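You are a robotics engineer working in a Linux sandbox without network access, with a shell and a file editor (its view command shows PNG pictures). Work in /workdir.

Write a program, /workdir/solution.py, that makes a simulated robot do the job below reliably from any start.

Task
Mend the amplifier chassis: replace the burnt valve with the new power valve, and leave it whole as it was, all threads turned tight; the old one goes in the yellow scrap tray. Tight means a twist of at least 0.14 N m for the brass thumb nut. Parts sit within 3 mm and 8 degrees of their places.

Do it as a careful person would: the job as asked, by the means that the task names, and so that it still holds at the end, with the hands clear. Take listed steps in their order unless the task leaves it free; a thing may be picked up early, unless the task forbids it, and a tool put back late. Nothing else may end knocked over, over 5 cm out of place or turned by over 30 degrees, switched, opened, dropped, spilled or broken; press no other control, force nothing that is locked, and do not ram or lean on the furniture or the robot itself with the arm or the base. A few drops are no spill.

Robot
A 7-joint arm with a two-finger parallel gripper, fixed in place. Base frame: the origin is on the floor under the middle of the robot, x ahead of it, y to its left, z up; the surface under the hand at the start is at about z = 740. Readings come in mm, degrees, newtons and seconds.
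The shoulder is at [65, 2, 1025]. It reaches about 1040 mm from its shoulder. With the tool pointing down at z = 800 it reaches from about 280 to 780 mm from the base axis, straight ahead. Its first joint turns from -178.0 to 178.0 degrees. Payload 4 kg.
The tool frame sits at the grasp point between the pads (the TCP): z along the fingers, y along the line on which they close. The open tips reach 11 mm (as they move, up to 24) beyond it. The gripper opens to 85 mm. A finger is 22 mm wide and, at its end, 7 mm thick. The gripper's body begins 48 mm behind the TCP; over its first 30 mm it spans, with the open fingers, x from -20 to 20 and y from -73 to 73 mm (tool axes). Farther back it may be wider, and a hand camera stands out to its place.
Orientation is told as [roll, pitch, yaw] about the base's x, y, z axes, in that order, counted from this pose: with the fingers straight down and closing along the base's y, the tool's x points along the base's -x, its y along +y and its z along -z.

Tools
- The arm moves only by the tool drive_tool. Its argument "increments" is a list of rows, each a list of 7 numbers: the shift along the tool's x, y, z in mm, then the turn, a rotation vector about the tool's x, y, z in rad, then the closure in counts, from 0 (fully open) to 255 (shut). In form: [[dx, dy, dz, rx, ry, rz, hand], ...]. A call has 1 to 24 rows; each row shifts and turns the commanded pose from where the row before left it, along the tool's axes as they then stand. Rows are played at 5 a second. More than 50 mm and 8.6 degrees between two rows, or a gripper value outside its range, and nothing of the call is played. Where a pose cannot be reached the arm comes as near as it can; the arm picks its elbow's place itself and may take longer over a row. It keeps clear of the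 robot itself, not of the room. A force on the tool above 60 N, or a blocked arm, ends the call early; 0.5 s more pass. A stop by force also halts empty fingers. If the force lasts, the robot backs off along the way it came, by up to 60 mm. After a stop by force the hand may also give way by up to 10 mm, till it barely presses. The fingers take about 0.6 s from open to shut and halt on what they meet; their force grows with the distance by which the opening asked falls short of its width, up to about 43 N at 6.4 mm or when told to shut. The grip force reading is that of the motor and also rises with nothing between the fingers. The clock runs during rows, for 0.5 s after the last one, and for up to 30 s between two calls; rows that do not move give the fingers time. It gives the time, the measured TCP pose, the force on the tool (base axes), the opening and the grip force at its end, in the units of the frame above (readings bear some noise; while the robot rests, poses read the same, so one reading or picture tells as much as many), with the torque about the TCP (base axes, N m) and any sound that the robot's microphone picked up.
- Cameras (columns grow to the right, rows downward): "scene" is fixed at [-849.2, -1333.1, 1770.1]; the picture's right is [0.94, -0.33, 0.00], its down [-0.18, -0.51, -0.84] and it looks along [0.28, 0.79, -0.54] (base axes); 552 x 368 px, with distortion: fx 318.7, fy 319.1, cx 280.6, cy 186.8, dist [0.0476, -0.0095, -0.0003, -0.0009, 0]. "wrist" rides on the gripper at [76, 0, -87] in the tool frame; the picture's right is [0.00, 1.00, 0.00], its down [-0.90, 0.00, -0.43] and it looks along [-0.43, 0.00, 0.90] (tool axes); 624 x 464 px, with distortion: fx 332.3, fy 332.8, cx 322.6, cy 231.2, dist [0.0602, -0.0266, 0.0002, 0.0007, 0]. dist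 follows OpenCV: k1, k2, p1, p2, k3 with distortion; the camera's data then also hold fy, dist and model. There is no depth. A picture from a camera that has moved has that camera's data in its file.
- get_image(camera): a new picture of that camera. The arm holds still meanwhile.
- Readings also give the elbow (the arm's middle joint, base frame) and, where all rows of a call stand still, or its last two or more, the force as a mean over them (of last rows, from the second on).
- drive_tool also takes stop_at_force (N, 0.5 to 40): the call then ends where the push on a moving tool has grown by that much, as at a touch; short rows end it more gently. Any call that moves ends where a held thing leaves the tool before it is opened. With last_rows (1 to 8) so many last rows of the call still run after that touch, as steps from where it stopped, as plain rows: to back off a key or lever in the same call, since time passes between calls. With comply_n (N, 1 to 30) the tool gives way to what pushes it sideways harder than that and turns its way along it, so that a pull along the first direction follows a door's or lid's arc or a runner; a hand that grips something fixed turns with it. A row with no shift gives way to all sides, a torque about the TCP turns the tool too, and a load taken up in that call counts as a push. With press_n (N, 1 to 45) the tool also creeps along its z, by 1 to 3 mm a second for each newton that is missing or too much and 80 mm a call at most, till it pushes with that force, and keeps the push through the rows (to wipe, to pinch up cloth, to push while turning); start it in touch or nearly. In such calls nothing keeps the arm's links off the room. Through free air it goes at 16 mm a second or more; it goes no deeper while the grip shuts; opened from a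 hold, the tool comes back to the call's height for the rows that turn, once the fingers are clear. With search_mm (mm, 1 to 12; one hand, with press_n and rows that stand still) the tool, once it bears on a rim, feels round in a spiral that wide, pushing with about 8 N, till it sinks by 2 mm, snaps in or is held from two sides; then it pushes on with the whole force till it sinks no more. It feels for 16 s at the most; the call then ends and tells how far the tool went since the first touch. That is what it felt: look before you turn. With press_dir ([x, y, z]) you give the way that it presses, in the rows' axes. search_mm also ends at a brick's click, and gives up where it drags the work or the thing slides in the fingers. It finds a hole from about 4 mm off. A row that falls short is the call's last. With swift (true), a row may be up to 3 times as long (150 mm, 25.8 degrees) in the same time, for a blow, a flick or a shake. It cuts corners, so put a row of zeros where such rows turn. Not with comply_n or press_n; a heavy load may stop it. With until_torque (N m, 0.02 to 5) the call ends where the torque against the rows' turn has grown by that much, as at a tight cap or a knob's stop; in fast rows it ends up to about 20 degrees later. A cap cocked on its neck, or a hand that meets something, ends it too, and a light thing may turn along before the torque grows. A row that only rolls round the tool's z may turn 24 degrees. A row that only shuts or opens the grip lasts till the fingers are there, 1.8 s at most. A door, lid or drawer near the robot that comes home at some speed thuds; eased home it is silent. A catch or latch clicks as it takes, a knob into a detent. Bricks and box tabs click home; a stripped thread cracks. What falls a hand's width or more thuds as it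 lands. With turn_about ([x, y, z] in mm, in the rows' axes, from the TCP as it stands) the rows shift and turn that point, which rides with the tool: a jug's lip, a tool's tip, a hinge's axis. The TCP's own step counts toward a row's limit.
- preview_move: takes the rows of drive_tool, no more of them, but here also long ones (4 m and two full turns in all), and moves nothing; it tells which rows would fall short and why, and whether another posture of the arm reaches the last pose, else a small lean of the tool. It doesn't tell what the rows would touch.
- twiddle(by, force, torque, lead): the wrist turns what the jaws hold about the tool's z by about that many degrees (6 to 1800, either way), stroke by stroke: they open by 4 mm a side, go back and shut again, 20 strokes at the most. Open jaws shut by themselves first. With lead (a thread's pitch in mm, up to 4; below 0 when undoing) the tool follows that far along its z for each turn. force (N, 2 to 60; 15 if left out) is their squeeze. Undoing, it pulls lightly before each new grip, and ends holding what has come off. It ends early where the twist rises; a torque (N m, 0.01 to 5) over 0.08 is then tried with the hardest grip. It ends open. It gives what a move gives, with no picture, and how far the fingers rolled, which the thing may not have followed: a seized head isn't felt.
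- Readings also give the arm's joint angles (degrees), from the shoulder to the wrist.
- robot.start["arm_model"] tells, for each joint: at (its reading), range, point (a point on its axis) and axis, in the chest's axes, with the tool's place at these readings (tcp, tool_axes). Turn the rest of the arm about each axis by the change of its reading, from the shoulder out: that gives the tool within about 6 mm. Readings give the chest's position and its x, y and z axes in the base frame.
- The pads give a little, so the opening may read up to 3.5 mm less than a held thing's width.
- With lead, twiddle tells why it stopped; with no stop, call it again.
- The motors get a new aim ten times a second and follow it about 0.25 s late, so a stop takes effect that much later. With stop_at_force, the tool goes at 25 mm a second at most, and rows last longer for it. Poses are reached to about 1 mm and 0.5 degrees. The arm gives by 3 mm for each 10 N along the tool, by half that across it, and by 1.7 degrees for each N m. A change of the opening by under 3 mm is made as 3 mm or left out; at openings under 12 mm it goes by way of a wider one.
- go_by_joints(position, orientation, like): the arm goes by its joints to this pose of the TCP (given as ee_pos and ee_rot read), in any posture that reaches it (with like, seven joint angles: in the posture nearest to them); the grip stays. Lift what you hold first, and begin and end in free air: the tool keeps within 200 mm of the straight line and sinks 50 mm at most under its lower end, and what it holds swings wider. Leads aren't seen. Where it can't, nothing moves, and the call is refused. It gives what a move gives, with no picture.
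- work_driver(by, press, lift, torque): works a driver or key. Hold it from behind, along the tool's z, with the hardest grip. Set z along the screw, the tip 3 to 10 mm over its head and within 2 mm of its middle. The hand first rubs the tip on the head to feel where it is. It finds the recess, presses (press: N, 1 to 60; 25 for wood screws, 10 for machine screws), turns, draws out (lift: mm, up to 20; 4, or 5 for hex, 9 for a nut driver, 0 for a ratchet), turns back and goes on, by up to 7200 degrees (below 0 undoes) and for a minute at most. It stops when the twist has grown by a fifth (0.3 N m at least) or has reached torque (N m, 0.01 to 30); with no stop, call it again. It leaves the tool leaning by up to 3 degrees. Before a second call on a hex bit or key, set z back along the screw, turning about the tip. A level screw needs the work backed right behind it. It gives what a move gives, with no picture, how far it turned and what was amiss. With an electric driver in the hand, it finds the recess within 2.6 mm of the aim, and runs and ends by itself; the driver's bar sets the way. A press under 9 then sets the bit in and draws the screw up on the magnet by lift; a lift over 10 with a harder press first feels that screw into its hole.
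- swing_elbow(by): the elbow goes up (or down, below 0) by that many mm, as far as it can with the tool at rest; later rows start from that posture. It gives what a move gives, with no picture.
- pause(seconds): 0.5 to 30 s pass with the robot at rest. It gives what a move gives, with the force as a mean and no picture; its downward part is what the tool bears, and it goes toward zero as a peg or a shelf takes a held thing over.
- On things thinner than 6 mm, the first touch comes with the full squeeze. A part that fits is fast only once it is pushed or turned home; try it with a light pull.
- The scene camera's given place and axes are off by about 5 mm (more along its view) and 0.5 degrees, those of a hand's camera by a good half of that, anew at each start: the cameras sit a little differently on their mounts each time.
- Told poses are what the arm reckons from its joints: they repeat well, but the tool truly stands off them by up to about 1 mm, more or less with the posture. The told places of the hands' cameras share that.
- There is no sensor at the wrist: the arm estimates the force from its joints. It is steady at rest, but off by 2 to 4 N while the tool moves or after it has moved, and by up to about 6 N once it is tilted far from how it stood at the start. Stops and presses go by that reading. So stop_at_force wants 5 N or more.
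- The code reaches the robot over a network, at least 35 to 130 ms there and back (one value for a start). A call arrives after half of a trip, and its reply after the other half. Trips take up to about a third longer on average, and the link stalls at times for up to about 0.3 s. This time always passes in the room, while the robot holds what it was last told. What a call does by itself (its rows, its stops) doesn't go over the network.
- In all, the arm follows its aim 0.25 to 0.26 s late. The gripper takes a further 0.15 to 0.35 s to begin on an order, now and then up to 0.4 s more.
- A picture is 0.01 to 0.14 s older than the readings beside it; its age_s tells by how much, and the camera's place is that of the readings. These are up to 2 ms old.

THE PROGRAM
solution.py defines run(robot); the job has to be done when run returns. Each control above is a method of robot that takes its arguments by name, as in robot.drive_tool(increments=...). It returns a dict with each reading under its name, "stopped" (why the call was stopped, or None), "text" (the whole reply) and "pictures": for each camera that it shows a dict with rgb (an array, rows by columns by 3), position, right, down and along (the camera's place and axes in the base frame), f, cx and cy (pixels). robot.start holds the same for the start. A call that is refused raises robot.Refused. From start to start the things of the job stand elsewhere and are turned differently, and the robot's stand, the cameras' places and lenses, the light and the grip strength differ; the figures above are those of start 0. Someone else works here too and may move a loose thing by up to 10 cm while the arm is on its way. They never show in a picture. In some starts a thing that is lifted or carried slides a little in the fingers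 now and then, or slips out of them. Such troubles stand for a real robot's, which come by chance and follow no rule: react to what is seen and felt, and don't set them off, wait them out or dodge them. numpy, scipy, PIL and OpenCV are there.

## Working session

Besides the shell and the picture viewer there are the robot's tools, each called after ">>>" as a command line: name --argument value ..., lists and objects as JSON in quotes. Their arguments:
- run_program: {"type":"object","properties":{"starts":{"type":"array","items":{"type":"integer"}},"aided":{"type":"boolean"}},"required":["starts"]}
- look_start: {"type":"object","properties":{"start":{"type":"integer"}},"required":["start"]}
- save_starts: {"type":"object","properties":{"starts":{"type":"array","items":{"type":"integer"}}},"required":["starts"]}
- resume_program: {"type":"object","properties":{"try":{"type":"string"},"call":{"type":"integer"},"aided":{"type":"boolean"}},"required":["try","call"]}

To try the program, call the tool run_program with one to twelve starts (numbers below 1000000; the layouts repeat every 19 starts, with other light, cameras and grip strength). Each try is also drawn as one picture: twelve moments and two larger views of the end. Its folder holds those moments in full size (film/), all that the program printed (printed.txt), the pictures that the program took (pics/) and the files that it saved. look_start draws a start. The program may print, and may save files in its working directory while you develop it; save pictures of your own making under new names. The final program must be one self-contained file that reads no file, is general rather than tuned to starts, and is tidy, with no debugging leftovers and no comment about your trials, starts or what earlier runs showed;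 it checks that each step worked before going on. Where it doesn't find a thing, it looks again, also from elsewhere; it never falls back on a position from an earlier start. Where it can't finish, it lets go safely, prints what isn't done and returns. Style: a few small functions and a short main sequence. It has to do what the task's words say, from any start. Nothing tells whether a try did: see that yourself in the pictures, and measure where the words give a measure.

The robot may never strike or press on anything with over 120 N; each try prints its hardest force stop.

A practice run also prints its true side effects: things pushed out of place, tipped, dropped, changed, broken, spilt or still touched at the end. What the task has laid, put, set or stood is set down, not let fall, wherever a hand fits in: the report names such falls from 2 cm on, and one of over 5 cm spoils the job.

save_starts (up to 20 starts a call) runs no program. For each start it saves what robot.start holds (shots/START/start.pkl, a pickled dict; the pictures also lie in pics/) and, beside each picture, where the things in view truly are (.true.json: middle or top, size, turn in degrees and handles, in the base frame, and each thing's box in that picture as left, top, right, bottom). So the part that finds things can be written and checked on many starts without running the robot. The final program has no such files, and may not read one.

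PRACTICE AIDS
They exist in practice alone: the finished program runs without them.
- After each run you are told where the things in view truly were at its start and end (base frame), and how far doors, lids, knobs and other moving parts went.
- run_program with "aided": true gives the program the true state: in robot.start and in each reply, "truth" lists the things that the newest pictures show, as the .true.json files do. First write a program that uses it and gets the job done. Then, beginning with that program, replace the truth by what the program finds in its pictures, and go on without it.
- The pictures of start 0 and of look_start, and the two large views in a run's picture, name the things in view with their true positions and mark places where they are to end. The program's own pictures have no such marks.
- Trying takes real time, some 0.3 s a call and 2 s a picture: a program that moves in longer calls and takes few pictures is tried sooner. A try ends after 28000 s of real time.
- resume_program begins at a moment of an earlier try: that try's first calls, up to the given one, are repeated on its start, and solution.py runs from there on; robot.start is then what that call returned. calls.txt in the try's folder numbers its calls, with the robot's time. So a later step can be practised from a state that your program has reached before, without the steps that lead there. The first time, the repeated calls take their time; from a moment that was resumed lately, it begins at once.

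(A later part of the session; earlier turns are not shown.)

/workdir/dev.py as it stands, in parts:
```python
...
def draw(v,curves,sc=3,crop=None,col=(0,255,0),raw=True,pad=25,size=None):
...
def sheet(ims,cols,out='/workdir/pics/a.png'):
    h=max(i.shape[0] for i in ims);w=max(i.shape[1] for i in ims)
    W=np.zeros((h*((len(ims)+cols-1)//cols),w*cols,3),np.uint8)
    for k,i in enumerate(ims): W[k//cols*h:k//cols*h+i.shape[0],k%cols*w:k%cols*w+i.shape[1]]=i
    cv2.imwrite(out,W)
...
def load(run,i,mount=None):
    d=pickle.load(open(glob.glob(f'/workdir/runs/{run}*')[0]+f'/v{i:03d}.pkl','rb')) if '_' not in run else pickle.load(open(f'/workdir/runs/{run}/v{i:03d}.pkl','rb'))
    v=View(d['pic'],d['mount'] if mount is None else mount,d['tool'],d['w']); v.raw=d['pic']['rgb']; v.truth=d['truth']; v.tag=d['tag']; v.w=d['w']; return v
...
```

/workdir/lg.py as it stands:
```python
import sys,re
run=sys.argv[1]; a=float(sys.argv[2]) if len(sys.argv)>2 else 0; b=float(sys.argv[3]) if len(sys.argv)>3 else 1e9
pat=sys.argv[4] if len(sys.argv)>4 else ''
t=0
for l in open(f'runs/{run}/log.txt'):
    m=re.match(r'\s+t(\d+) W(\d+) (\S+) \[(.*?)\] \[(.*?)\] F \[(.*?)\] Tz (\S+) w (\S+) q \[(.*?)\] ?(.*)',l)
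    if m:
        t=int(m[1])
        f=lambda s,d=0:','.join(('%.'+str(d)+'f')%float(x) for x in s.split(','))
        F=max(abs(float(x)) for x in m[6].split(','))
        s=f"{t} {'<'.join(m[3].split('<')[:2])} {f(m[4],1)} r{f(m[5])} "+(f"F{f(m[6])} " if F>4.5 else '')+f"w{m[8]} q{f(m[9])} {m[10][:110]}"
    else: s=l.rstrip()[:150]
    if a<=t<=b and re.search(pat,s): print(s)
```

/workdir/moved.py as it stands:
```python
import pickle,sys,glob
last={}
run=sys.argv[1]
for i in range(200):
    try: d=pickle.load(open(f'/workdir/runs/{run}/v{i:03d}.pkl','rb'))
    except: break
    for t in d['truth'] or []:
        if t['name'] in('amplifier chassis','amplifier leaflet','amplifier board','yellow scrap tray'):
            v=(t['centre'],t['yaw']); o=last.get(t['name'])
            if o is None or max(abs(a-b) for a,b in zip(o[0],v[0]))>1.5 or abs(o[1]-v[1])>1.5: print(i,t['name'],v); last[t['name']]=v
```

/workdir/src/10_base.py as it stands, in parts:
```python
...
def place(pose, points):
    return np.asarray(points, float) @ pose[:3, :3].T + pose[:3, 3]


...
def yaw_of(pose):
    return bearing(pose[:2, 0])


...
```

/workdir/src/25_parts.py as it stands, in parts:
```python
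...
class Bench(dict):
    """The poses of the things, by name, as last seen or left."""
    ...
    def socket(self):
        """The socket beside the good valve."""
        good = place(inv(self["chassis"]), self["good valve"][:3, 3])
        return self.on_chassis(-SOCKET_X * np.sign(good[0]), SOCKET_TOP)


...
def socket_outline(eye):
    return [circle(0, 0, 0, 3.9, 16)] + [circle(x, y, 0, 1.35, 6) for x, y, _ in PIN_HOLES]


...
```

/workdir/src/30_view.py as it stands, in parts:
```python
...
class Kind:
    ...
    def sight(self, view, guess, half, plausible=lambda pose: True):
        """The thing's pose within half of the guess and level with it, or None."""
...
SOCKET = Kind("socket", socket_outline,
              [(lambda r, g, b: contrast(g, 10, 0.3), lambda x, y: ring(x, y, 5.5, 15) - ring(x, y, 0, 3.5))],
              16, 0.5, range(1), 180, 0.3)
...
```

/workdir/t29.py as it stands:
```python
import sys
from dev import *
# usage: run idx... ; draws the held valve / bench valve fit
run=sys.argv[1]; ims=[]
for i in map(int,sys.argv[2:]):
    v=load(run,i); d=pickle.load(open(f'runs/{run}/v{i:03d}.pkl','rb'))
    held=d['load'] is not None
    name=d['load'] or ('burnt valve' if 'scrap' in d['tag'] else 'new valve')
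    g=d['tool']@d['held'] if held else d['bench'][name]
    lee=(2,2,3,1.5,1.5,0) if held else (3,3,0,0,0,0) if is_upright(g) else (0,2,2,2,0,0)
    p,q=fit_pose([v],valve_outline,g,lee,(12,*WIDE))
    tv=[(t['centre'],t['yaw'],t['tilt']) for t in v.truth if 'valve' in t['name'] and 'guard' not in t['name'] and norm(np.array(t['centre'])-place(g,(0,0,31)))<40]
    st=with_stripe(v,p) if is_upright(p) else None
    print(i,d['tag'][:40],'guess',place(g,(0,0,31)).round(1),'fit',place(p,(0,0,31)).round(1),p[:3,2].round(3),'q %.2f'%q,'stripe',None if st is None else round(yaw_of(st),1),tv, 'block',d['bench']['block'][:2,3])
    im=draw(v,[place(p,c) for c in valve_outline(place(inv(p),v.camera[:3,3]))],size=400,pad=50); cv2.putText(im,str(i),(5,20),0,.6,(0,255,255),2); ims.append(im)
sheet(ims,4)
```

```bash
cd /workdir && python3 t29.py 018_start16 38 39 40 41 42 43 44 45; python3 lg.py 018_start16 560 900 | head -90; cat runs/018_start16/printed.txt
```

```text
38 view_of<find_standing_spare<find_spare<r guess [ 384.8 -690.2  797.5] fit [ 384.2 -690.8  797.5] [0. 0. 1.] q 0.79 stripe 143.7 [([385.0, -689.0, 798.0], 143.0, 0)] block [ 384.49 -689.81]
39 reach_for<take<fit_spare guess [ 384.2 -690.8  797.5] fit [ 384.8 -690.3  797.5] [0. 0. 1.] q 0.88 stripe 142.8 [([385.0, -689.0, 798.0], 143.0, 0)] block [ 384.49 -689.81]
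40 check_load<check_stripe<plug_in<fit_spar guess [ 521.2 -439.8  880.8] fit [ 520.  -439.4  881.1] [-0.03  0.    1.  ] q 0.94 stripe -108.4 [([520.0, -439.0, 881.0], -109.0, 1)] block [ 384.49 -689.81]
41 check_load<check_stripe<plug_in<fit_spar guess [ 520.  -439.6  881.6] fit [ 520.2 -439.5  881.4] [0.01 0.   1.  ] q 0.88 stripe -97.2 [([520.0, -439.0, 882.0], -97.0, 1)] block [ 384.49 -689.81]
42 check_load<check_stripe<plug_in<fit_spar guess [ 520.3 -439.9  881.1] fit [ 521.4 -439.7  881.2] [-0.03 -0.    1.  ] q 0.90 stripe -97.9 [([521.0, -440.0, 881.0], -98.0, 2)] block [ 384.49 -689.81]
43 check_load<check_stripe<plug_in<fit_spar guess [ 521.1 -439.7  881.3] fit [ 521.5 -439.4  881. ] [-0.02  0.    1.  ] q 0.87 stripe -95.8 [([521.0, -440.0, 881.0], -96.0, 2)] block [ 384.49 -689.81]
44 check_load<check_stripe<plug_in<fit_spar guess [ 520.5 -439.7  881.3] fit [ 519.1 -439.6  881.8] [ 0.03 -0.01  1.  ] q 0.91 stripe -98.0 [([519.0, -440.0, 882.0], -98.0, 2)] block [ 384.49 -689.81]
45 check_load<check_stripe<plug_in<fit_spar guess [ 520.  -439.9  881.1] fit [ 520.2 -440.   879.3] [-0.01  0.    1.  ] q 0.96 stripe -91.3 [([520.0, -440.0, 879.0], -91.0, 0)] block [ 384.49 -689.81]
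560 move<travel 302.2,-565.2,884.2 r0,18,60 w36.8 q-45,44,25,76,-3,52,-55 
  [look 37] view_of<scrap_burnt_valve
562 move<travel 302.0,-565.1,959.3 r0,18,60 w36.8 q-45,40,26,69,-2,62,-54 
572 by_joints<swing 404.9,-654.2,958.8 r0,-23,-120 w36.8 q-53,61,0,25,20,84,113 
572 move<travel 404.7,-654.2,912.5 r0,-23,-120 w36.8 q-53,61,0,33,20,76,110 
  [look 38] view_of<find_standing_spare<find_spare<ready_spare
574 grip<plan_grasp 404.7,-654.3,912.7 r0,-23,-120 w36.8 q-53,61,0,33,20,76,110 
574 grip<plan_grasp 404.7,-654.3,912.6 r0,-23,-120 w36.8 q-53,61,0,33,20,76,110 
576 move<travel 407.7,-659.3,879.6 r0,-35,-126 w36.8 q-46,64,8,39,27,69,95 
  [look 39] reach_for<take<fit_spare
577 move<settle 402.4,-665.6,864.1 r0,-35,-126 w36.8 q-47,65,8,39,27,68,95 
577 by_joints<settle 402.7,-665.4,864.3 r0,-35,-126 w36.8 q-47,65,8,39,27,68,95 
580 move<reach_for 389.4,-683.3,832.7 r0,-35,-126 w36.8 q-48,68,8,38,27,65,95 
581 grip<take 390.4,-683.6,833.7 r0,-35,-126 w28.3 q-48,68,8,38,27,66,95 
583 move<lift 390.0,-683.5,857.6 r0,-35,-126 w28.3 q-49,67,8,36,27,68,96 
585 move<travel 373.0,-646.9,1013.3 r0,-35,-126 w28.1 q-48,53,8,37,27,79,103 
587 by_joints<swing 244.2,-380.1,1122.1 r0,0,-136 w28.1 q-63,14,0,75,0,90,108 
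600 by_joints<swing 364.7,-294.3,1121.9 r-0,0,2 w27.1 q-42,14,2,75,0,89,-133 
603 by_joints<swing 512.6,-437.9,1014.7 r0,-35,-7 w27.1 q-56,30,0,82,-35,49,-110 
604 move<travel 512.7,-438.3,917.0 r0,-35,-7 w27.1 q-59,37,-3,90,-42,36,-99 
  [look 40] check_load<check_stripe<plug_in<fit_spare
605 move<settle 514.0,-440.0,893.9 r0,-33,5 w27.1 q-61,42,-5,83,-38,44,-91 
606 by_joints<settle 514.0,-439.9,893.9 r0,-33,5 w27.1 q-61,42,-5,83,-38,44,-91 
608 move<lower 514.2,-440.0,888.4 r0,-33,5 w27.1 q-61,42,-5,83,-38,44,-90 stopped in row 8: the force on the tool changed by as much as was asked; the commanded pose now lies on the ro
614 press<lower 514.8,-439.9,885.2 r-0,-34,5 w27.1 q-61,43,-5,84,-39,43,-89 the tool went since the first touch: [0.6, 0.1, -2.7] | stopped in row 8: it sank and bears again, or is held 
615 by_joints<press 514.7,-439.9,885.3 r-0,-34,5 w27.1 q-61,43,-5,84,-39,43,-89 
617 move<plug_in 513.7,-439.7,917.7 r0,-33,5 w27.1 q-60,40,-3,82,-37,47,-93 
  [look 41] check_load<check_stripe<plug_in<fit_spare
618 move<settle 513.8,-440.6,894.8 r0,-34,5 w27.1 q-60,42,-4,83,-39,45,-90 
619 by_joints<settle 513.7,-440.2,894.0 r0,-34,5 w27.1 q-60,42,-4,83,-39,45,-90 
621 move<lower 514.1,-440.8,888.4 r0,-34,5 w27.1 q-61,43,-4,83,-39,45,-90 stopped in row 7: the force on the tool changed by as much as was asked; the commanded pose now lies on the ro
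630 press<lower 508.6,-438.6,882.2 r-2,-36,8 w27.1 q-64,43,-7,87,-43,41,-82 the tool went since the first touch: [-5.9, 2.0, -3.2] | stopped in row 8: it sank and bears again, or is held
630 by_joints<press 508.5,-438.6,882.3 r-2,-36,8 w27.1 q-64,43,-7,87,-43,41,-82 
633 press<plug_in 508.7,-439.1,880.0 r-2,-36,8 F-6,3,24 w27.1 q-64,43,-8,87,-43,41,-81 
634 by_joints<press 508.6,-439.2,880.8 r-2,-36,8 w27.1 q-64,43,-7,87,-43,41,-81 
636 move<plug_in 513.5,-440.3,917.3 r0,-34,6 w27.1 q-60,40,-2,81,-39,48,-91 
  [look 42] check_load<check_stripe<plug_in<fit_spare
637 move<settle 513.7,-441.1,894.2 r0,-32,11 w27.1 q-59,44,-2,78,-36,51,-89 
638 by_joints<settle 513.8,-441.2,894.0 r0,-32,11 w27.1 q-59,44,-2,78,-36,51,-89 
640 move<lower 514.2,-441.2,888.5 r0,-32,11 w27.1 q-59,44,-2,79,-37,50,-88 stopped in row 6: the force on the tool changed by as much as was asked; the commanded pose now lies on the ro
654 press<lower 506.4,-439.4,882.4 r-2,-36,11 F1,-1,5 w27.1 q-63,43,-6,85,-43,44,-80 the tool went since the first touch: [-7.6, 1.5, -5.2] | stopped in row 8: it sank and bears again, or is held
655 by_joints<press 506.4,-439.3,882.5 r-2,-36,11 w27.1 q-63,43,-6,85,-43,44,-80 
658 press<plug_in 506.2,-439.4,881.7 r-2,-36,11 F-4,3,24 w27.1 q-64,43,-6,85,-43,43,-79 
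658 by_joints<press 506.1,-439.7,882.2 r-2,-36,11 w27.1 q-64,43,-6,85,-43,43,-79 
661 move<plug_in 514.3,-440.8,917.6 r0,-32,10 w27.1 q-58,42,0,77,-37,53,-90 
  [look 43] check_load<check_stripe<plug_in<fit_spare
662 move<settle 513.4,-441.0,894.2 r1,-31,6 w27.1 q-57,42,0,80,-38,48,-93 
663 by_joints<settle 513.0,-440.9,894.7 r1,-31,6 w27.1 q-57,42,0,80,-38,49,-93 
665 move<lower 514.0,-441.2,887.0 r1,-31,6 w27.1 q-57,43,0,81,-38,48,-92 stopped in row 7: the force on the tool changed by as much as was asked; the commanded pose now lies on the ro
682 press<lower 515.8,-437.0,882.5 r-3,-31,9 F-4,-4,8 w27.1 q-56,42,0,84,-40,43,-87 the tool went since the first touch: [1.5, 4.4, -4.1]
683 by_joints<press 515.7,-437.0,882.9 r-3,-31,9 w27.1 q-56,42,0,84,-40,43,-87 
685 press<plug_in 515.6,-436.8,880.9 r-4,-31,9 F-6,4,23 w27.1 q-56,42,0,85,-41,42,-86 
686 by_joints<press 515.6,-437.1,881.3 r-4,-32,9 w27.1 q-56,42,0,85,-41,42,-86 
688 move<plug_in 514.0,-440.7,918.0 r1,-31,6 w27.1 q-55,40,3,79,-38,52,-94 
  [look 44] check_load<check_stripe<plug_in<fit_spare
689 move<settle 513.8,-441.4,894.4 r0,-32,14 w27.1 q-58,45,0,76,-38,54,-85 
690 by_joints<settle 513.8,-441.3,894.3 r0,-32,14 w27.1 q-58,45,0,77,-38,54,-85 
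692 move<lower 513.7,-442.2,890.1 r0,-32,14 w27.1 q-58,45,0,77,-38,54,-84 stopped in row 5: the force on the tool changed by as much as was asked; the commanded pose now lies on the ro
707 press<lower 511.7,-437.8,882.4 r-2,-33,11 w27.1 q-58,43,0,84,-43,46,-82 the tool went since the first touch: [-2.3, 3.3, -6.8] | stopped in row 8: it sank and bears again, or is held
708 by_joints<press 511.8,-437.8,882.6 r-3,-33,11 w27.1 q-58,43,0,84,-43,45,-82 
710 press<plug_in 511.7,-438.1,880.2 r-3,-34,12 F-6,6,23 w27.1 q-59,43,0,84,-43,44,-81 
710 by_joints<press 511.5,-438.0,880.7 r-3,-34,11 w27.1 q-59,43,0,85,-44,44,-81 
713 move<plug_in 514.2,-441.5,917.2 r-0,-32,14 w27.1 q-57,43,2,75,-38,57,-86 
  [look 45] check_load<check_stripe<plug_in<fit_spare
714 move<settle 514.1,-440.6,895.7 r0,-31,2 w27.1 q-54,41,4,84,-42,46,-92 
715 by_joints<settle 514.0,-440.8,895.7 r0,-31,2 w27.1 q-54,41,3,84,-42,46,-92 
717 move<lower 515.3,-440.5,889.7 r0,-31,2 w27.1 q-54,41,3,84,-43,45,-92 stopped in row 7: the force on the tool changed by as much as was asked; the commanded pose now lies on the ro
734 press<lower 515.9,-440.1,888.6 r-0,-31,3 F-3,-3,11 w26.8 q-53,41,4,84,-43,45,-91 the tool went since the first touch: [0.7, 0.7, -1.0]
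735 by_joints<press 515.7,-440.0,888.9 r-0,-31,3 w26.8 q-54,41,4,84,-43,45,-90 
737 move<plug_in 515.2,-441.0,919.0 r-0,-31,2 w26.8 q-52,39,6,82,-42,49,-94 
739 move<travel 515.3,-440.5,1016.0 r-0,-31,2 w26.8 q-50,33,10,73,-37,61,-104 
743 by_joints<swing 512.8,-367.0,1029.5 r0,18,105 w26.8 q-31,28,2,73,11,64,-45 
  [look 46] view_of<find<find_chassis
746 move<travel 524.4,-365.9,1148.0 r0,17,90 w26.8 q-27,33,7,44,10,92,-55 
  [look 47] view_of<find<find_chassis
749 move<travel 523.3,-366.5,1029.6 r-0,17,90 w26.8 q-27,32,5,67,12,71,-60 
  [look 48] view_of<find<find_chassis
  [look 49] view_of<find<find_chassis
752 move<travel 523.6,-365.6,1147.9 r0,17,90 w26.8 q-27,33,6,44,10,92,-55 
  [look 50] view_of<find<find_chassis
755 move<travel 523.0,-365.8,1029.8 r-0,17,90 w26.8 q-26,32,7,67,11,71,-60 
  [look 51] view_of<find<find_chassis
  [look 52] view_of<find<find_chassis
Trouble: the burnt valve is not where it should be.
Trouble: the new valve does not go into its socket.
Trouble: no place for the new valve is in reach.
Trouble: no place for the new valve is in reach.
Trouble: no place for the new valve is in reach.
Not done: plug in the new valve; put the guard back; tighten the left nut; tighten the right nut.
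```

View /workdir/pics/a.png

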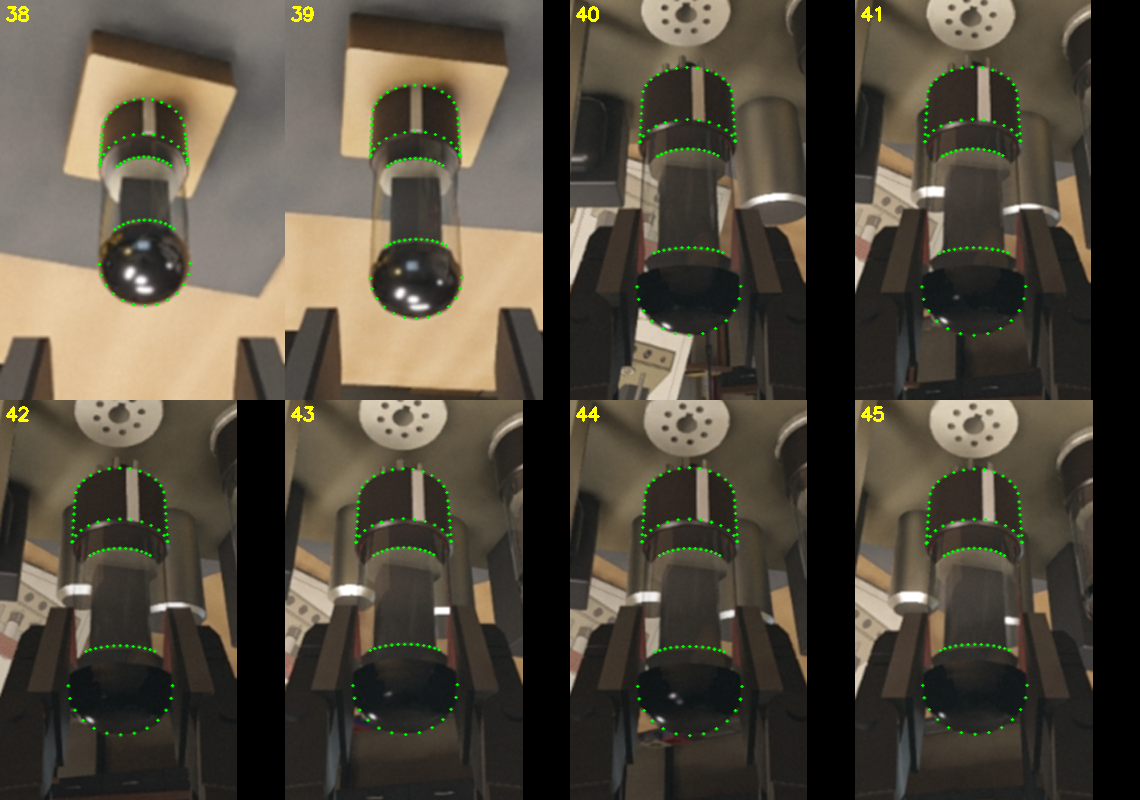

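```bash
cd /workdir && cat > t31.py <<'E'
import sys
from dev import *
run=sys.argv[1]; ims=[]
v=load(run,3); print([(t['name'],t.get('centre'),t.get('yaw')) for t in v.truth])
for i in map(int,sys.argv[2:]):
    v=load(run,i); d=pickle.load(open(f'runs/{run}/v{i:03d}.pkl','rb'))
    b=Bench(d['bench']); s=b.socket(); p=SOCKET.sight(v,s,10)
    print(i,'bench socket',s[:3,3],round(yaw_of(s),1),'seen',None if p is None else (p[:3,3],round(yaw_of(p),1)),'mount',d['mount'])
    print([(t['name'],t.get('centre'),t.get('yaw')) for t in v.truth if 'valve' in t['name'] or 'chassis' in t['name']])
    im=draw(v,[place(p,c) for c in socket_outline(0)],size=400,pad=30); ims.append(im)
sheet(ims,3)
E
python3 t31.py 018_start16 40 41 42 43 44 45; python3 moved.py 018_start16; python3 lg.py 018_start16 380 560 | head -70
```

```text
[('amplifier chassis', [547.0, -414.0, 829.0], -97.0), ('red valve guard', [525.0, -412.0, 885.0], -97.0), ('power valve', [528.0, -384.0, 841.0], -97.0), ('power valve', [408.0, -757.0, 765.0], 88.0), ('brass thumb nut', [533.0, -342.0, 900.0], -97.0), ('brass thumb nut', [516.0, -481.0, 900.0], -97.0), ('burnt valve', [521.0, -440.0, 841.0], -97.0), ('yellow scrap tray inside', None, -135.0), ('amplifier board', [488.0, -502.0, 753.0], -135.0)]
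40 bench socket [ 521.04 -439.78  810.  ] -96.6 seen (array([ 520.42, -439.73,  810.  ]), np.float64(-96.6)) mount [-0.6   0.69  1.08 -0.01 -0.06 -0.03]
[('amplifier chassis', [547.0, -415.0, 829.0], -97.0), ('red valve guard', [397.0, -555.0, 759.0], 135.0), ('power valve', [528.0, -384.0, 841.0], -97.0), ('power valve', [520.0, -439.0, 881.0], -109.0)]
41 bench socket [ 521.04 -439.78  810.  ] -96.6 seen (array([ 520.6 , -440.07,  810.  ]), np.float64(-96.6)) mount [-0.6   0.69  1.08 -0.01 -0.06 -0.03]
[('amplifier chassis', [547.0, -415.0, 829.0], -97.0), ('red valve guard', [397.0, -555.0, 759.0], 135.0), ('power valve', [528.0, -384.0, 841.0], -97.0), ('power valve', [520.0, -439.0, 882.0], -97.0)]
42 bench socket [ 521.04 -439.78  810.  ] -96.6 seen (array([ 520.75, -439.91,  810.  ]), np.float64(-96.6)) mount [-0.6   0.69  1.08 -0.01 -0.06 -0.03]
[('amplifier chassis', [547.0, -415.0, 829.0], -97.0), ('red valve guard', [397.0, -555.0, 759.0], 135.0), ('power valve', [528.0, -384.0, 841.0], -97.0), ('power valve', [521.0, -440.0, 881.0], -98.0)]
43 bench socket [ 521.04 -439.78  810.  ] -96.6 seen (array([ 520.26, -439.89,  810.  ]), np.float64(-96.6)) mount [-0.6   0.69  1.08 -0.01 -0.06 -0.03]
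[('amplifier chassis', [547.0, -415.0, 829.0], -97.0), ('red valve guard', [397.0, -555.0, 759.0], 135.0), ('power valve', [527.0, -384.0, 841.0], -97.0), ('power valve', [521.0, -440.0, 881.0], -96.0)]
44 bench socket [ 521.04 -439.78  810.  ] -96.6 seen (array([ 520.1 , -439.92,  810.  ]), np.float64(-96.6)) mount [-0.6   0.69  1.08 -0.01 -0.06 -0.03]
[('amplifier chassis', [547.0, -415.0, 829.0], -97.0), ('red valve guard', [397.0, -555.0, 759.0], 135.0), ('power valve', [528.0, -385.0, 841.0], -97.0), ('power valve', [519.0, -440.0, 882.0], -98.0)]
45 bench socket [ 521.04 -439.78  810.  ] -96.6 seen (array([ 520.62, -440.3 ,  810.  ]), np.float64(-96.6)) mount [-0.6   0.69  1.08 -0.01 -0.06 -0.03]
[('amplifier chassis', [547.0, -415.0, 829.0], -97.0), ('red valve guard', [397.0, -555.0, 759.0], 135.0), ('power valve', [527.0, -385.0, 841.0], -97.0), ('power valve', [520.0, -440.0, 879.0], -91.0)]
0 amplifier chassis ([547.0, -414.0, 829.0], -97.0)
2 amplifier board ([488.0, -502.0, 753.0], -135.0)
2 amplifier leaflet ([749.0, -649.0, 873.0], -129.0)
2 yellow scrap tray ([278.0, -606.0, 762.0], -135.0)
380 spin<remove_nut 515.6,-481.5,920.2 r-0,0,13 w34.4 q-32,60,51,40,-43,91,-103 
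390 spin<remove_nut 516.6,-481.2,920.8 r0,0,14 w34.4 q-33,59,45,39,-38,90,-105 
400 spin<remove_nut 515.6,-481.8,921.3 r-0,0,13 w34.4 q-34,58,42,40,-35,89,-106 
410 spin<remove_nut 515.8,-481.9,922.6 r-0,-0,13 w34.0 q-34,58,42,40,-35,89,-106 
420 spin<remove_nut 516.1,-481.8,923.5 r0,-0,14 w33.6 q-34,58,42,39,-35,89,-106 
430 spin<remove_nut 516.3,-481.7,923.8 r0,0,13 w34.4 q-34,59,42,39,-35,89,-106 
439 spin<remove_nut 516.1,-481.5,924.5 r-0,-0,13 w34.0 q-34,58,42,39,-35,89,-106 
451 twiddle< 515.7,-481.2,930.2 r0,-0,-67 w22.1 q-48,56,-7,37,6,86,157 fingers rolled: -280.0 | strokes: 2 | stopped: it has come off its thread and is still held
453 move<lift 515.3,-480.4,955.5 r0,-0,-67 w22.1 q-48,56,-7,33,6,90,157 
462 move<travel 515.8,-479.6,960.1 r0,-0,-67 w22.1 q-48,55,-7,33,6,91,157 
465 move<travel 594.0,-242.5,958.8 r0,0,-75 w22.1 q-28,42,-8,61,5,77,126 
467 move<travel 595.0,-242.2,806.8 r0,0,-75 w22.1 q-27,51,-6,72,6,56,125 
470 move<put_down 594.5,-241.9,775.6 r0,0,-75 w22.1 q-27,53,-6,74,6,52,125 stopped in row 9: the force on the tool changed by as much as was asked; the commanded pose now lies on the ro
471 grip<release 594.5,-241.9,775.6 r0,0,-75 w31.6 q-27,53,-6,74,6,52,125 
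472 move<draw_back 594.6,-242.0,831.1 r0,0,-75 w31.6 q-28,49,-7,71,6,59,125 
474 grip<plan_grasp 594.7,-242.0,830.0 r0,0,-75 w58.3 q-28,49,-7,71,6,59,125 
475 move<travel 594.6,-241.4,953.4 r0,0,-75 w58.3 q-28,42,-8,61,5,76,125 
477 move<travel 523.8,-411.9,956.0 r0,0,-97 w58.3 q-43,47,-3,50,2,81,123 
  [look 27] reach_for<take<remove_guard
478 move<settle 523.9,-411.9,939.5 r0,-0,-96 w58.3 q-43,47,-3,53,2,79,123 
479 by_joints<settle 523.8,-411.9,939.7 r0,-0,-96 w58.3 q-43,47,-3,53,2,79,123 
481 move<reach_for 524.0,-412.0,901.3 r0,-0,-96 w58.3 q-43,49,-4,57,3,73,123 
483 grip<take 523.9,-411.8,901.1 r0,-0,-96 w46.0 q-43,49,-3,57,3,73,123 
485 move<lift 523.9,-412.0,926.2 r0,-0,-96 w46.0 q-43,48,-4,54,3,77,123 
487 move<travel 523.7,-411.7,957.6 r-0,0,-96 w46.0 q-43,47,-4,50,3,82,123 
493 by_joints<swing 396.1,-554.3,958.2 r-0,-0,135 w46.0 q-58,52,1,39,-1,87,14 
495 move<travel 396.3,-554.1,805.5 r-0,0,135 w46.0 q-58,58,1,54,-1,66,14 
498 move<put_down 396.7,-554.6,775.1 r-0,-0,135 w46.0 q-58,61,1,55,-1,63,14 stopped in row 9: the force on the tool changed by as much as was asked; the commanded pose now lies on the ro
499 grip<release 396.7,-554.7,775.1 r-0,-0,135 w55.6 q-58,61,1,55,-1,63,14 
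500 move<draw_back 396.1,-553.7,829.5 r-0,-0,135 w55.6 q-58,57,1,53,-1,69,14 
503 move<travel 479.4,-400.2,986.5 r0,17,165 w55.6 q-56,30,-11,80,-4,54,33 
  [look 28] view_of<tell_valves_apart
506 move<travel 257.3,-564.6,964.5 r0,18,120 w55.6 q-70,31,4,82,-8,49,18 
  [look 29] view_of<find<find_loose<scrap_burnt_valve
509 grip<plan_grasp 256.5,-564.2,964.4 r0,18,120 w36.4 q-70,31,4,82,-8,49,18 
514 by_joints<swing 471.4,-434.5,957.1 r0,-45,-6 w36.4 q-63,31,1,100,-65,42,-72 
515 move<travel 471.7,-434.4,911.4 r0,-45,-7 w36.4 q-65,35,0,103,-72,38,-63 
  [look 30] reach_for<take<scrap_burnt_valve
517 move<travel 471.6,-434.1,957.1 r0,-45,-7 w36.4 q-63,31,2,100,-66,42,-72 
521 by_joints<swing 491.5,-379.0,1029.3 r0,18,135 w36.4 q-41,25,-1,80,2,57,-5 
  [look 31] view_of<find<find_chassis
525 move<travel 279.5,-559.4,963.7 r-0,17,90 w36.4 q-56,32,14,80,-2,51,-21 
  [look 32] view_of<find<find_loose<scrap_burnt_valve
527 move<travel 312.1,-573.7,1073.0 r0,18,45 w36.4 q-48,44,29,41,-4,91,-66 
  [look 33] view_of<find<find_loose<scrap_burnt_valve
529 move<travel 312.2,-571.1,963.7 r0,18,45 w36.4 q-44,45,29,59,-4,72,-68 
  [look 34] view_of<find<find_loose<scrap_burnt_valve
530 grip<plan_grasp 311.9,-571.3,964.1 r0,18,45 w36.4 q-44,45,29,59,-4,72,-68 
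534 by_joints<swing 471.8,-434.2,957.8 r-0,-45,-6 w36.4 q-63,31,2,100,-66,42,-72 
535 move<travel 472.2,-433.9,915.9 r0,-45,-7 w36.4 q-65,35,-1,103,-71,38,-64 
  [look 35] reach_for<take<scrap_burnt_valve
536 move<settle 483.2,-435.0,904.1 r0,-45,-7 w36.4 q-64,37,-1,102,-73,37,-63 
537 by_joints<settle 483.2,-434.9,904.0 r0,-45,-7 w36.4 q-64,37,-1,102,-73,36,-62 
539 move<reach_for 510.3,-438.1,876.8 r0,-45,-7 w36.4 q-62,41,-3,100,-76,33,-60 
540 grip<take 510.1,-438.5,876.7 r0,-45,-7 w28.1 q-62,41,-3,100,-76,33,-60 
542 move<lift 510.8,-438.5,901.2 r-0,-45,-7 w28.1 q-61,38,-1,99,-73,35,-66 heard: pop
544 move<travel 510.9,-438.6,1013.7 r0,-45,-7 w28.1 q-56,28,6,91,-58,46,-87 
550 by_joints<swing 266.6,-560.2,986.7 r-0,18,105 w28.1 q-68,29,1,80,1,52,-6 
551 move<travel 266.9,-560.5,964.7 r-0,18,105 w28.1 q-68,30,1,82,1,48,-6 
  [look 36] view_of<find<find_loose<scrap_burnt_valve
553 move<travel 298.9,-577.4,820.8 r-0,37,55 w28.1 q-28,56,40,85,4,34,-77 
556 move<put_down 298.7,-577.9,788.6 r-0,37,55 F-2,0,5 w28.1 q-28,59,40,85,3,31,-79 
558 grip<release 298.8,-577.8,788.8 r-0,38,55 w36.8 q-28,59,40,86,3,31,-79 
559 move<draw_back 316.9,-550.1,830.2 r0,37,55 w36.8 q-24,54,42,87,4,36,-79 
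560 move<travel 302.2,-565.2,884.2 r0,18,60 w36.8 q-45,44,25,76,-3,52,-55 
  [look 37] view_of<scrap_burnt_valve
```

View /workdir/pics/a.png

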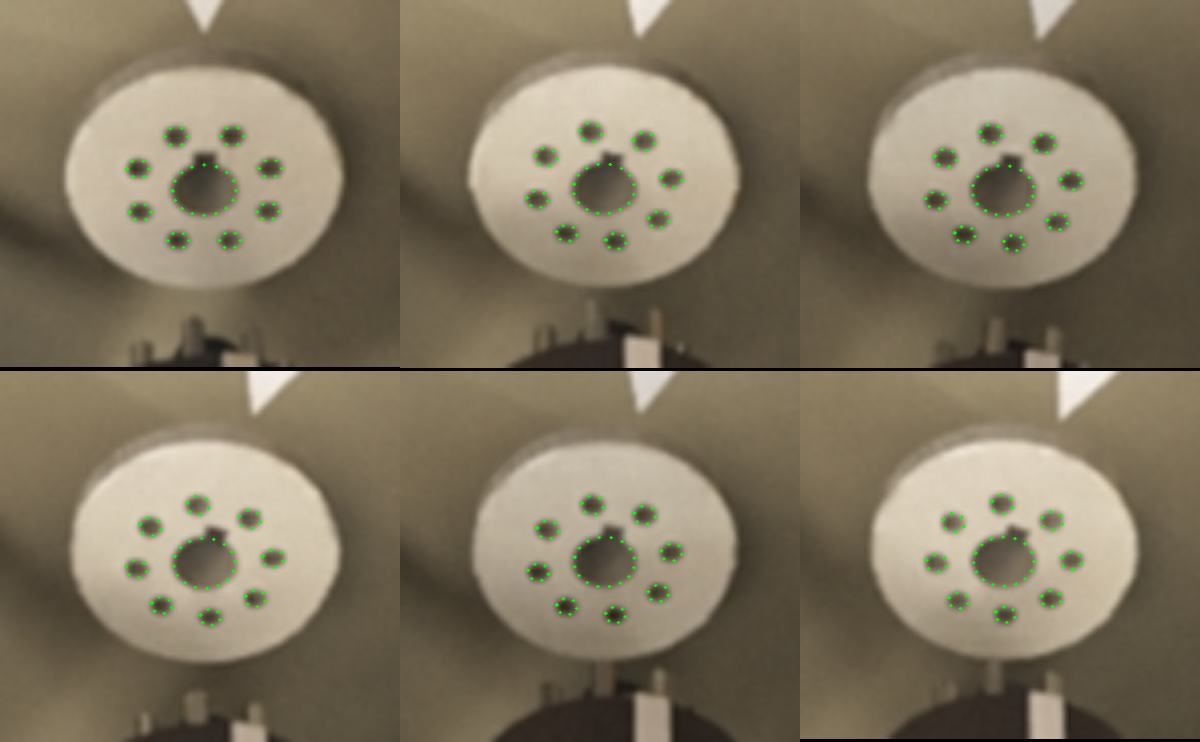

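```bash
cd /workdir && for r in 017_start8 018_start1; do python3 lg.py $r 0 2000 'plug_in|lower|fit_spare|straighten' | grep -v 'find' | sed -n 1,200p | awk '/plug_in/{f=1} f' | head -24; echo; done; grep -n 'press<lower' runs/018_start16/log.txt | tail -6 | cut -c1-420; ls runs; cat runs/018_start16/calls.txt | sed -n '/60[3-9]\./p' | cut -c1-400 | head
```

```text
  [look 32] check_load<check_stripe<plug_in<fit_spare
546 move<lower 530.0,336.8,885.7 r0,-45,73 w28.1 q11,36,-9,109,-79,31,-54 stopped in row 6: the force on the tool changed by as much as was asked; the commanded pose now lies on the ro
563 press<lower 529.7,335.8,878.6 r0,-46,73 F0,0,6 w28.1 q8,38,-11,110,-84,31,-47 the tool went since the first touch: [-0.2, -1.1, -5.1]
566 press<plug_in 530.0,336.2,873.1 r0,-47,73 F-5,-3,24 w28.1 q8,39,-11,110,-86,30,-44 heard: snap
  [look 33] check_load<fit_spare
  [look 34] view_of<straighten<fit_spare
  [look 35] view_of<straighten<fit_spare
609 move<lower 505.6,354.1,901.2 r0,0,-14 w46.0 q16,50,-45,70,34,73,103 stopped in row 13: the force on the tool changed by as much as was asked; the commanded pose now lies on the r
635 move<lower 437.7,370.6,925.3 r-0,0,-16 F0,-0,7 w20.3 q31,37,-23,78,15,66,108 
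849 move<lower 550.0,321.3,925.1 r-0,0,-27 F-2,-0,6 w20.3 q37,43,10,65,-7,72,124 

  [look 25] check_load<check_stripe<plug_in<fit_spare
470 move<lower 271.4,453.3,891.2 r0,-21,55 w27.2 q55,25,-16,111,28,25,141 stopped in row 8: the force on the tool changed by as much as was asked; the commanded pose now lies on the ro
487 press<lower 272.5,452.8,885.7 r1,-21,55 F1,2,9 w27.2 q52,26,-19,112,29,24,142 the tool went since the first touch: [1.0, -0.6, -5.0]
490 press<plug_in 272.5,454.0,880.3 r1,-22,56 F-4,-4,26 w27.2 q52,27,-19,112,33,23,138 heard: snap
  [look 26] check_load<fit_spare
  [look 27] view_of<straighten<fit_spare
  [look 28] view_of<straighten<fit_spare
549 move<lower 245.8,466.3,918.6 r0,0,-16 w46.0 q67,32,0,86,0,61,96 stopped in row 6: the force on the tool changed by as much as was asked; the commanded pose now lies on the ro
555 press<lower 246.6,465.3,901.3 r-0,2,-16 w46.0 q65,34,-1,87,0,59,97 the tool went since the first touch: [0.6, -1.1, -16.8] | stopped in row 8: it sank and bears again, or is hel
593 move<lower 179.8,483.7,924.7 r0,0,16 w21.2 q66,32,-15,86,9,62,112 stopped in row 8: the force on the tool changed by as much as was asked; the commanded pose now lies on the ro
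725 move<lower 313.4,445.7,924.4 r0,0,0 F-1,2,7 w20.8 q57,33,-5,83,3,63,117 

249:    t682 W675 press<lower<plug_in [515.8, -437.0, 882.5] [-3.1, -31.2, 8.7] F [-3.8, -3.5, 7.5] Tz 0.26 w 27.1 q [-56, 42, 0, 84, -40, 43, -87] the tool went since the first touch: [1.5, 4.4, -4.1]
250:    t683 W676 by_joints<press<lower [515.7, -437.0, 882.9] [-3.1, -31.2, 8.8] F [-0.4, -2.2, 1.8] Tz 0.2 w 27.1 q [-56, 42, 0, 84, -40, 43, -87] 
258:    t707 W711 press<lower<plug_in [511.7, -437.8, 882.4] [-2.5, -33.2, 11.1] F [-0.7, -0.7, 3.3] Tz -0.03 w 27.1 q [-58, 43, 0, 84, -43, 46, -82] the tool went since the first touch: [-2.3, 3.3, -6.8] | stopped in row 8: it sank and bears again, or is held from two sides; the commanded pose is now the measured one
259:    t708 W712 by_joints<press<lower [511.8, -437.8, 882.6] [-2.6, -33.2, 11.2] F [-0.3, -0.8, 2.3] Tz -0.04 w 27.1 q [-58, 43, 0, 84, -43, 45, -82] 
267:    t734 W754 press<lower<plug_in [515.9, -440.1, 888.6] [-0.3, -31.3, 2.8] F [-2.6, -2.9, 10.6] Tz 0.32 w 26.8 q [-53, 41, 4, 84, -43, 45, -91] the tool went since the first touch: [0.7, 0.7, -1.0]
268:    t735 W756 by_joints<press<lower [515.7, -440.0, 888.9] [-0.4, -31.4, 3.0] F [-0.4, -3.0, 2.7] Tz 0.12 w 26.8 q [-54, 41, 4, 84, -43, 45, -90] 
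002_start0
003_start0
004_start0
005_start0
006_start0
007_start0
009_start1
009_start13
009_start16
009_start17
009_start3
009_start4
009_start6
009_start8
010_start0
011_start0
012_start0
013_start0
014_start0
015_start0
016_start0
017_start0
017_start8
018_start1
018_start13
018_start16
018_start17
018_start21
018_start4
219 604.0 s drive_tool
220 604.1 s get_image
221 605.3 s drive_tool
222 606.2 s go_by_joints
223 608.2 s drive_tool
```

```bash
cd /workdir && for r in 010_start0 011_start0 012_start0 014_start0; do echo "== $r"; ls runs/$r | head -20 | tr '\n' ' '; echo; wc runs/$r/printed.txt; done; cut -c1-260 runs/012_start0/printed.txt | head -70
```

```text
== 010_start0
calls.txt film film.png log.txt pics printed.txt solution.py v000.pkl v001.pkl v002.pkl v003.pkl v004.pkl v005.pkl v006.pkl v007.pkl v008.pkl v009.pkl v010.pkl v011.pkl v012.pkl 
0 0 0 runs/010_start0/printed.txt
== 011_start0
calls.txt film film.png log.txt pics printed.txt solution.py 
0 0 0 runs/011_start0/printed.txt
== 012_start0
calls.txt film film.png log.txt pics printed.txt solution.py v000.pkl v001.pkl v002.pkl 
0 0 0 runs/012_start0/printed.txt
== 014_start0
calls.txt film film.png log.txt pics printed.txt solution.py 
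  9  47 580 runs/014_start0/printed.txt
```

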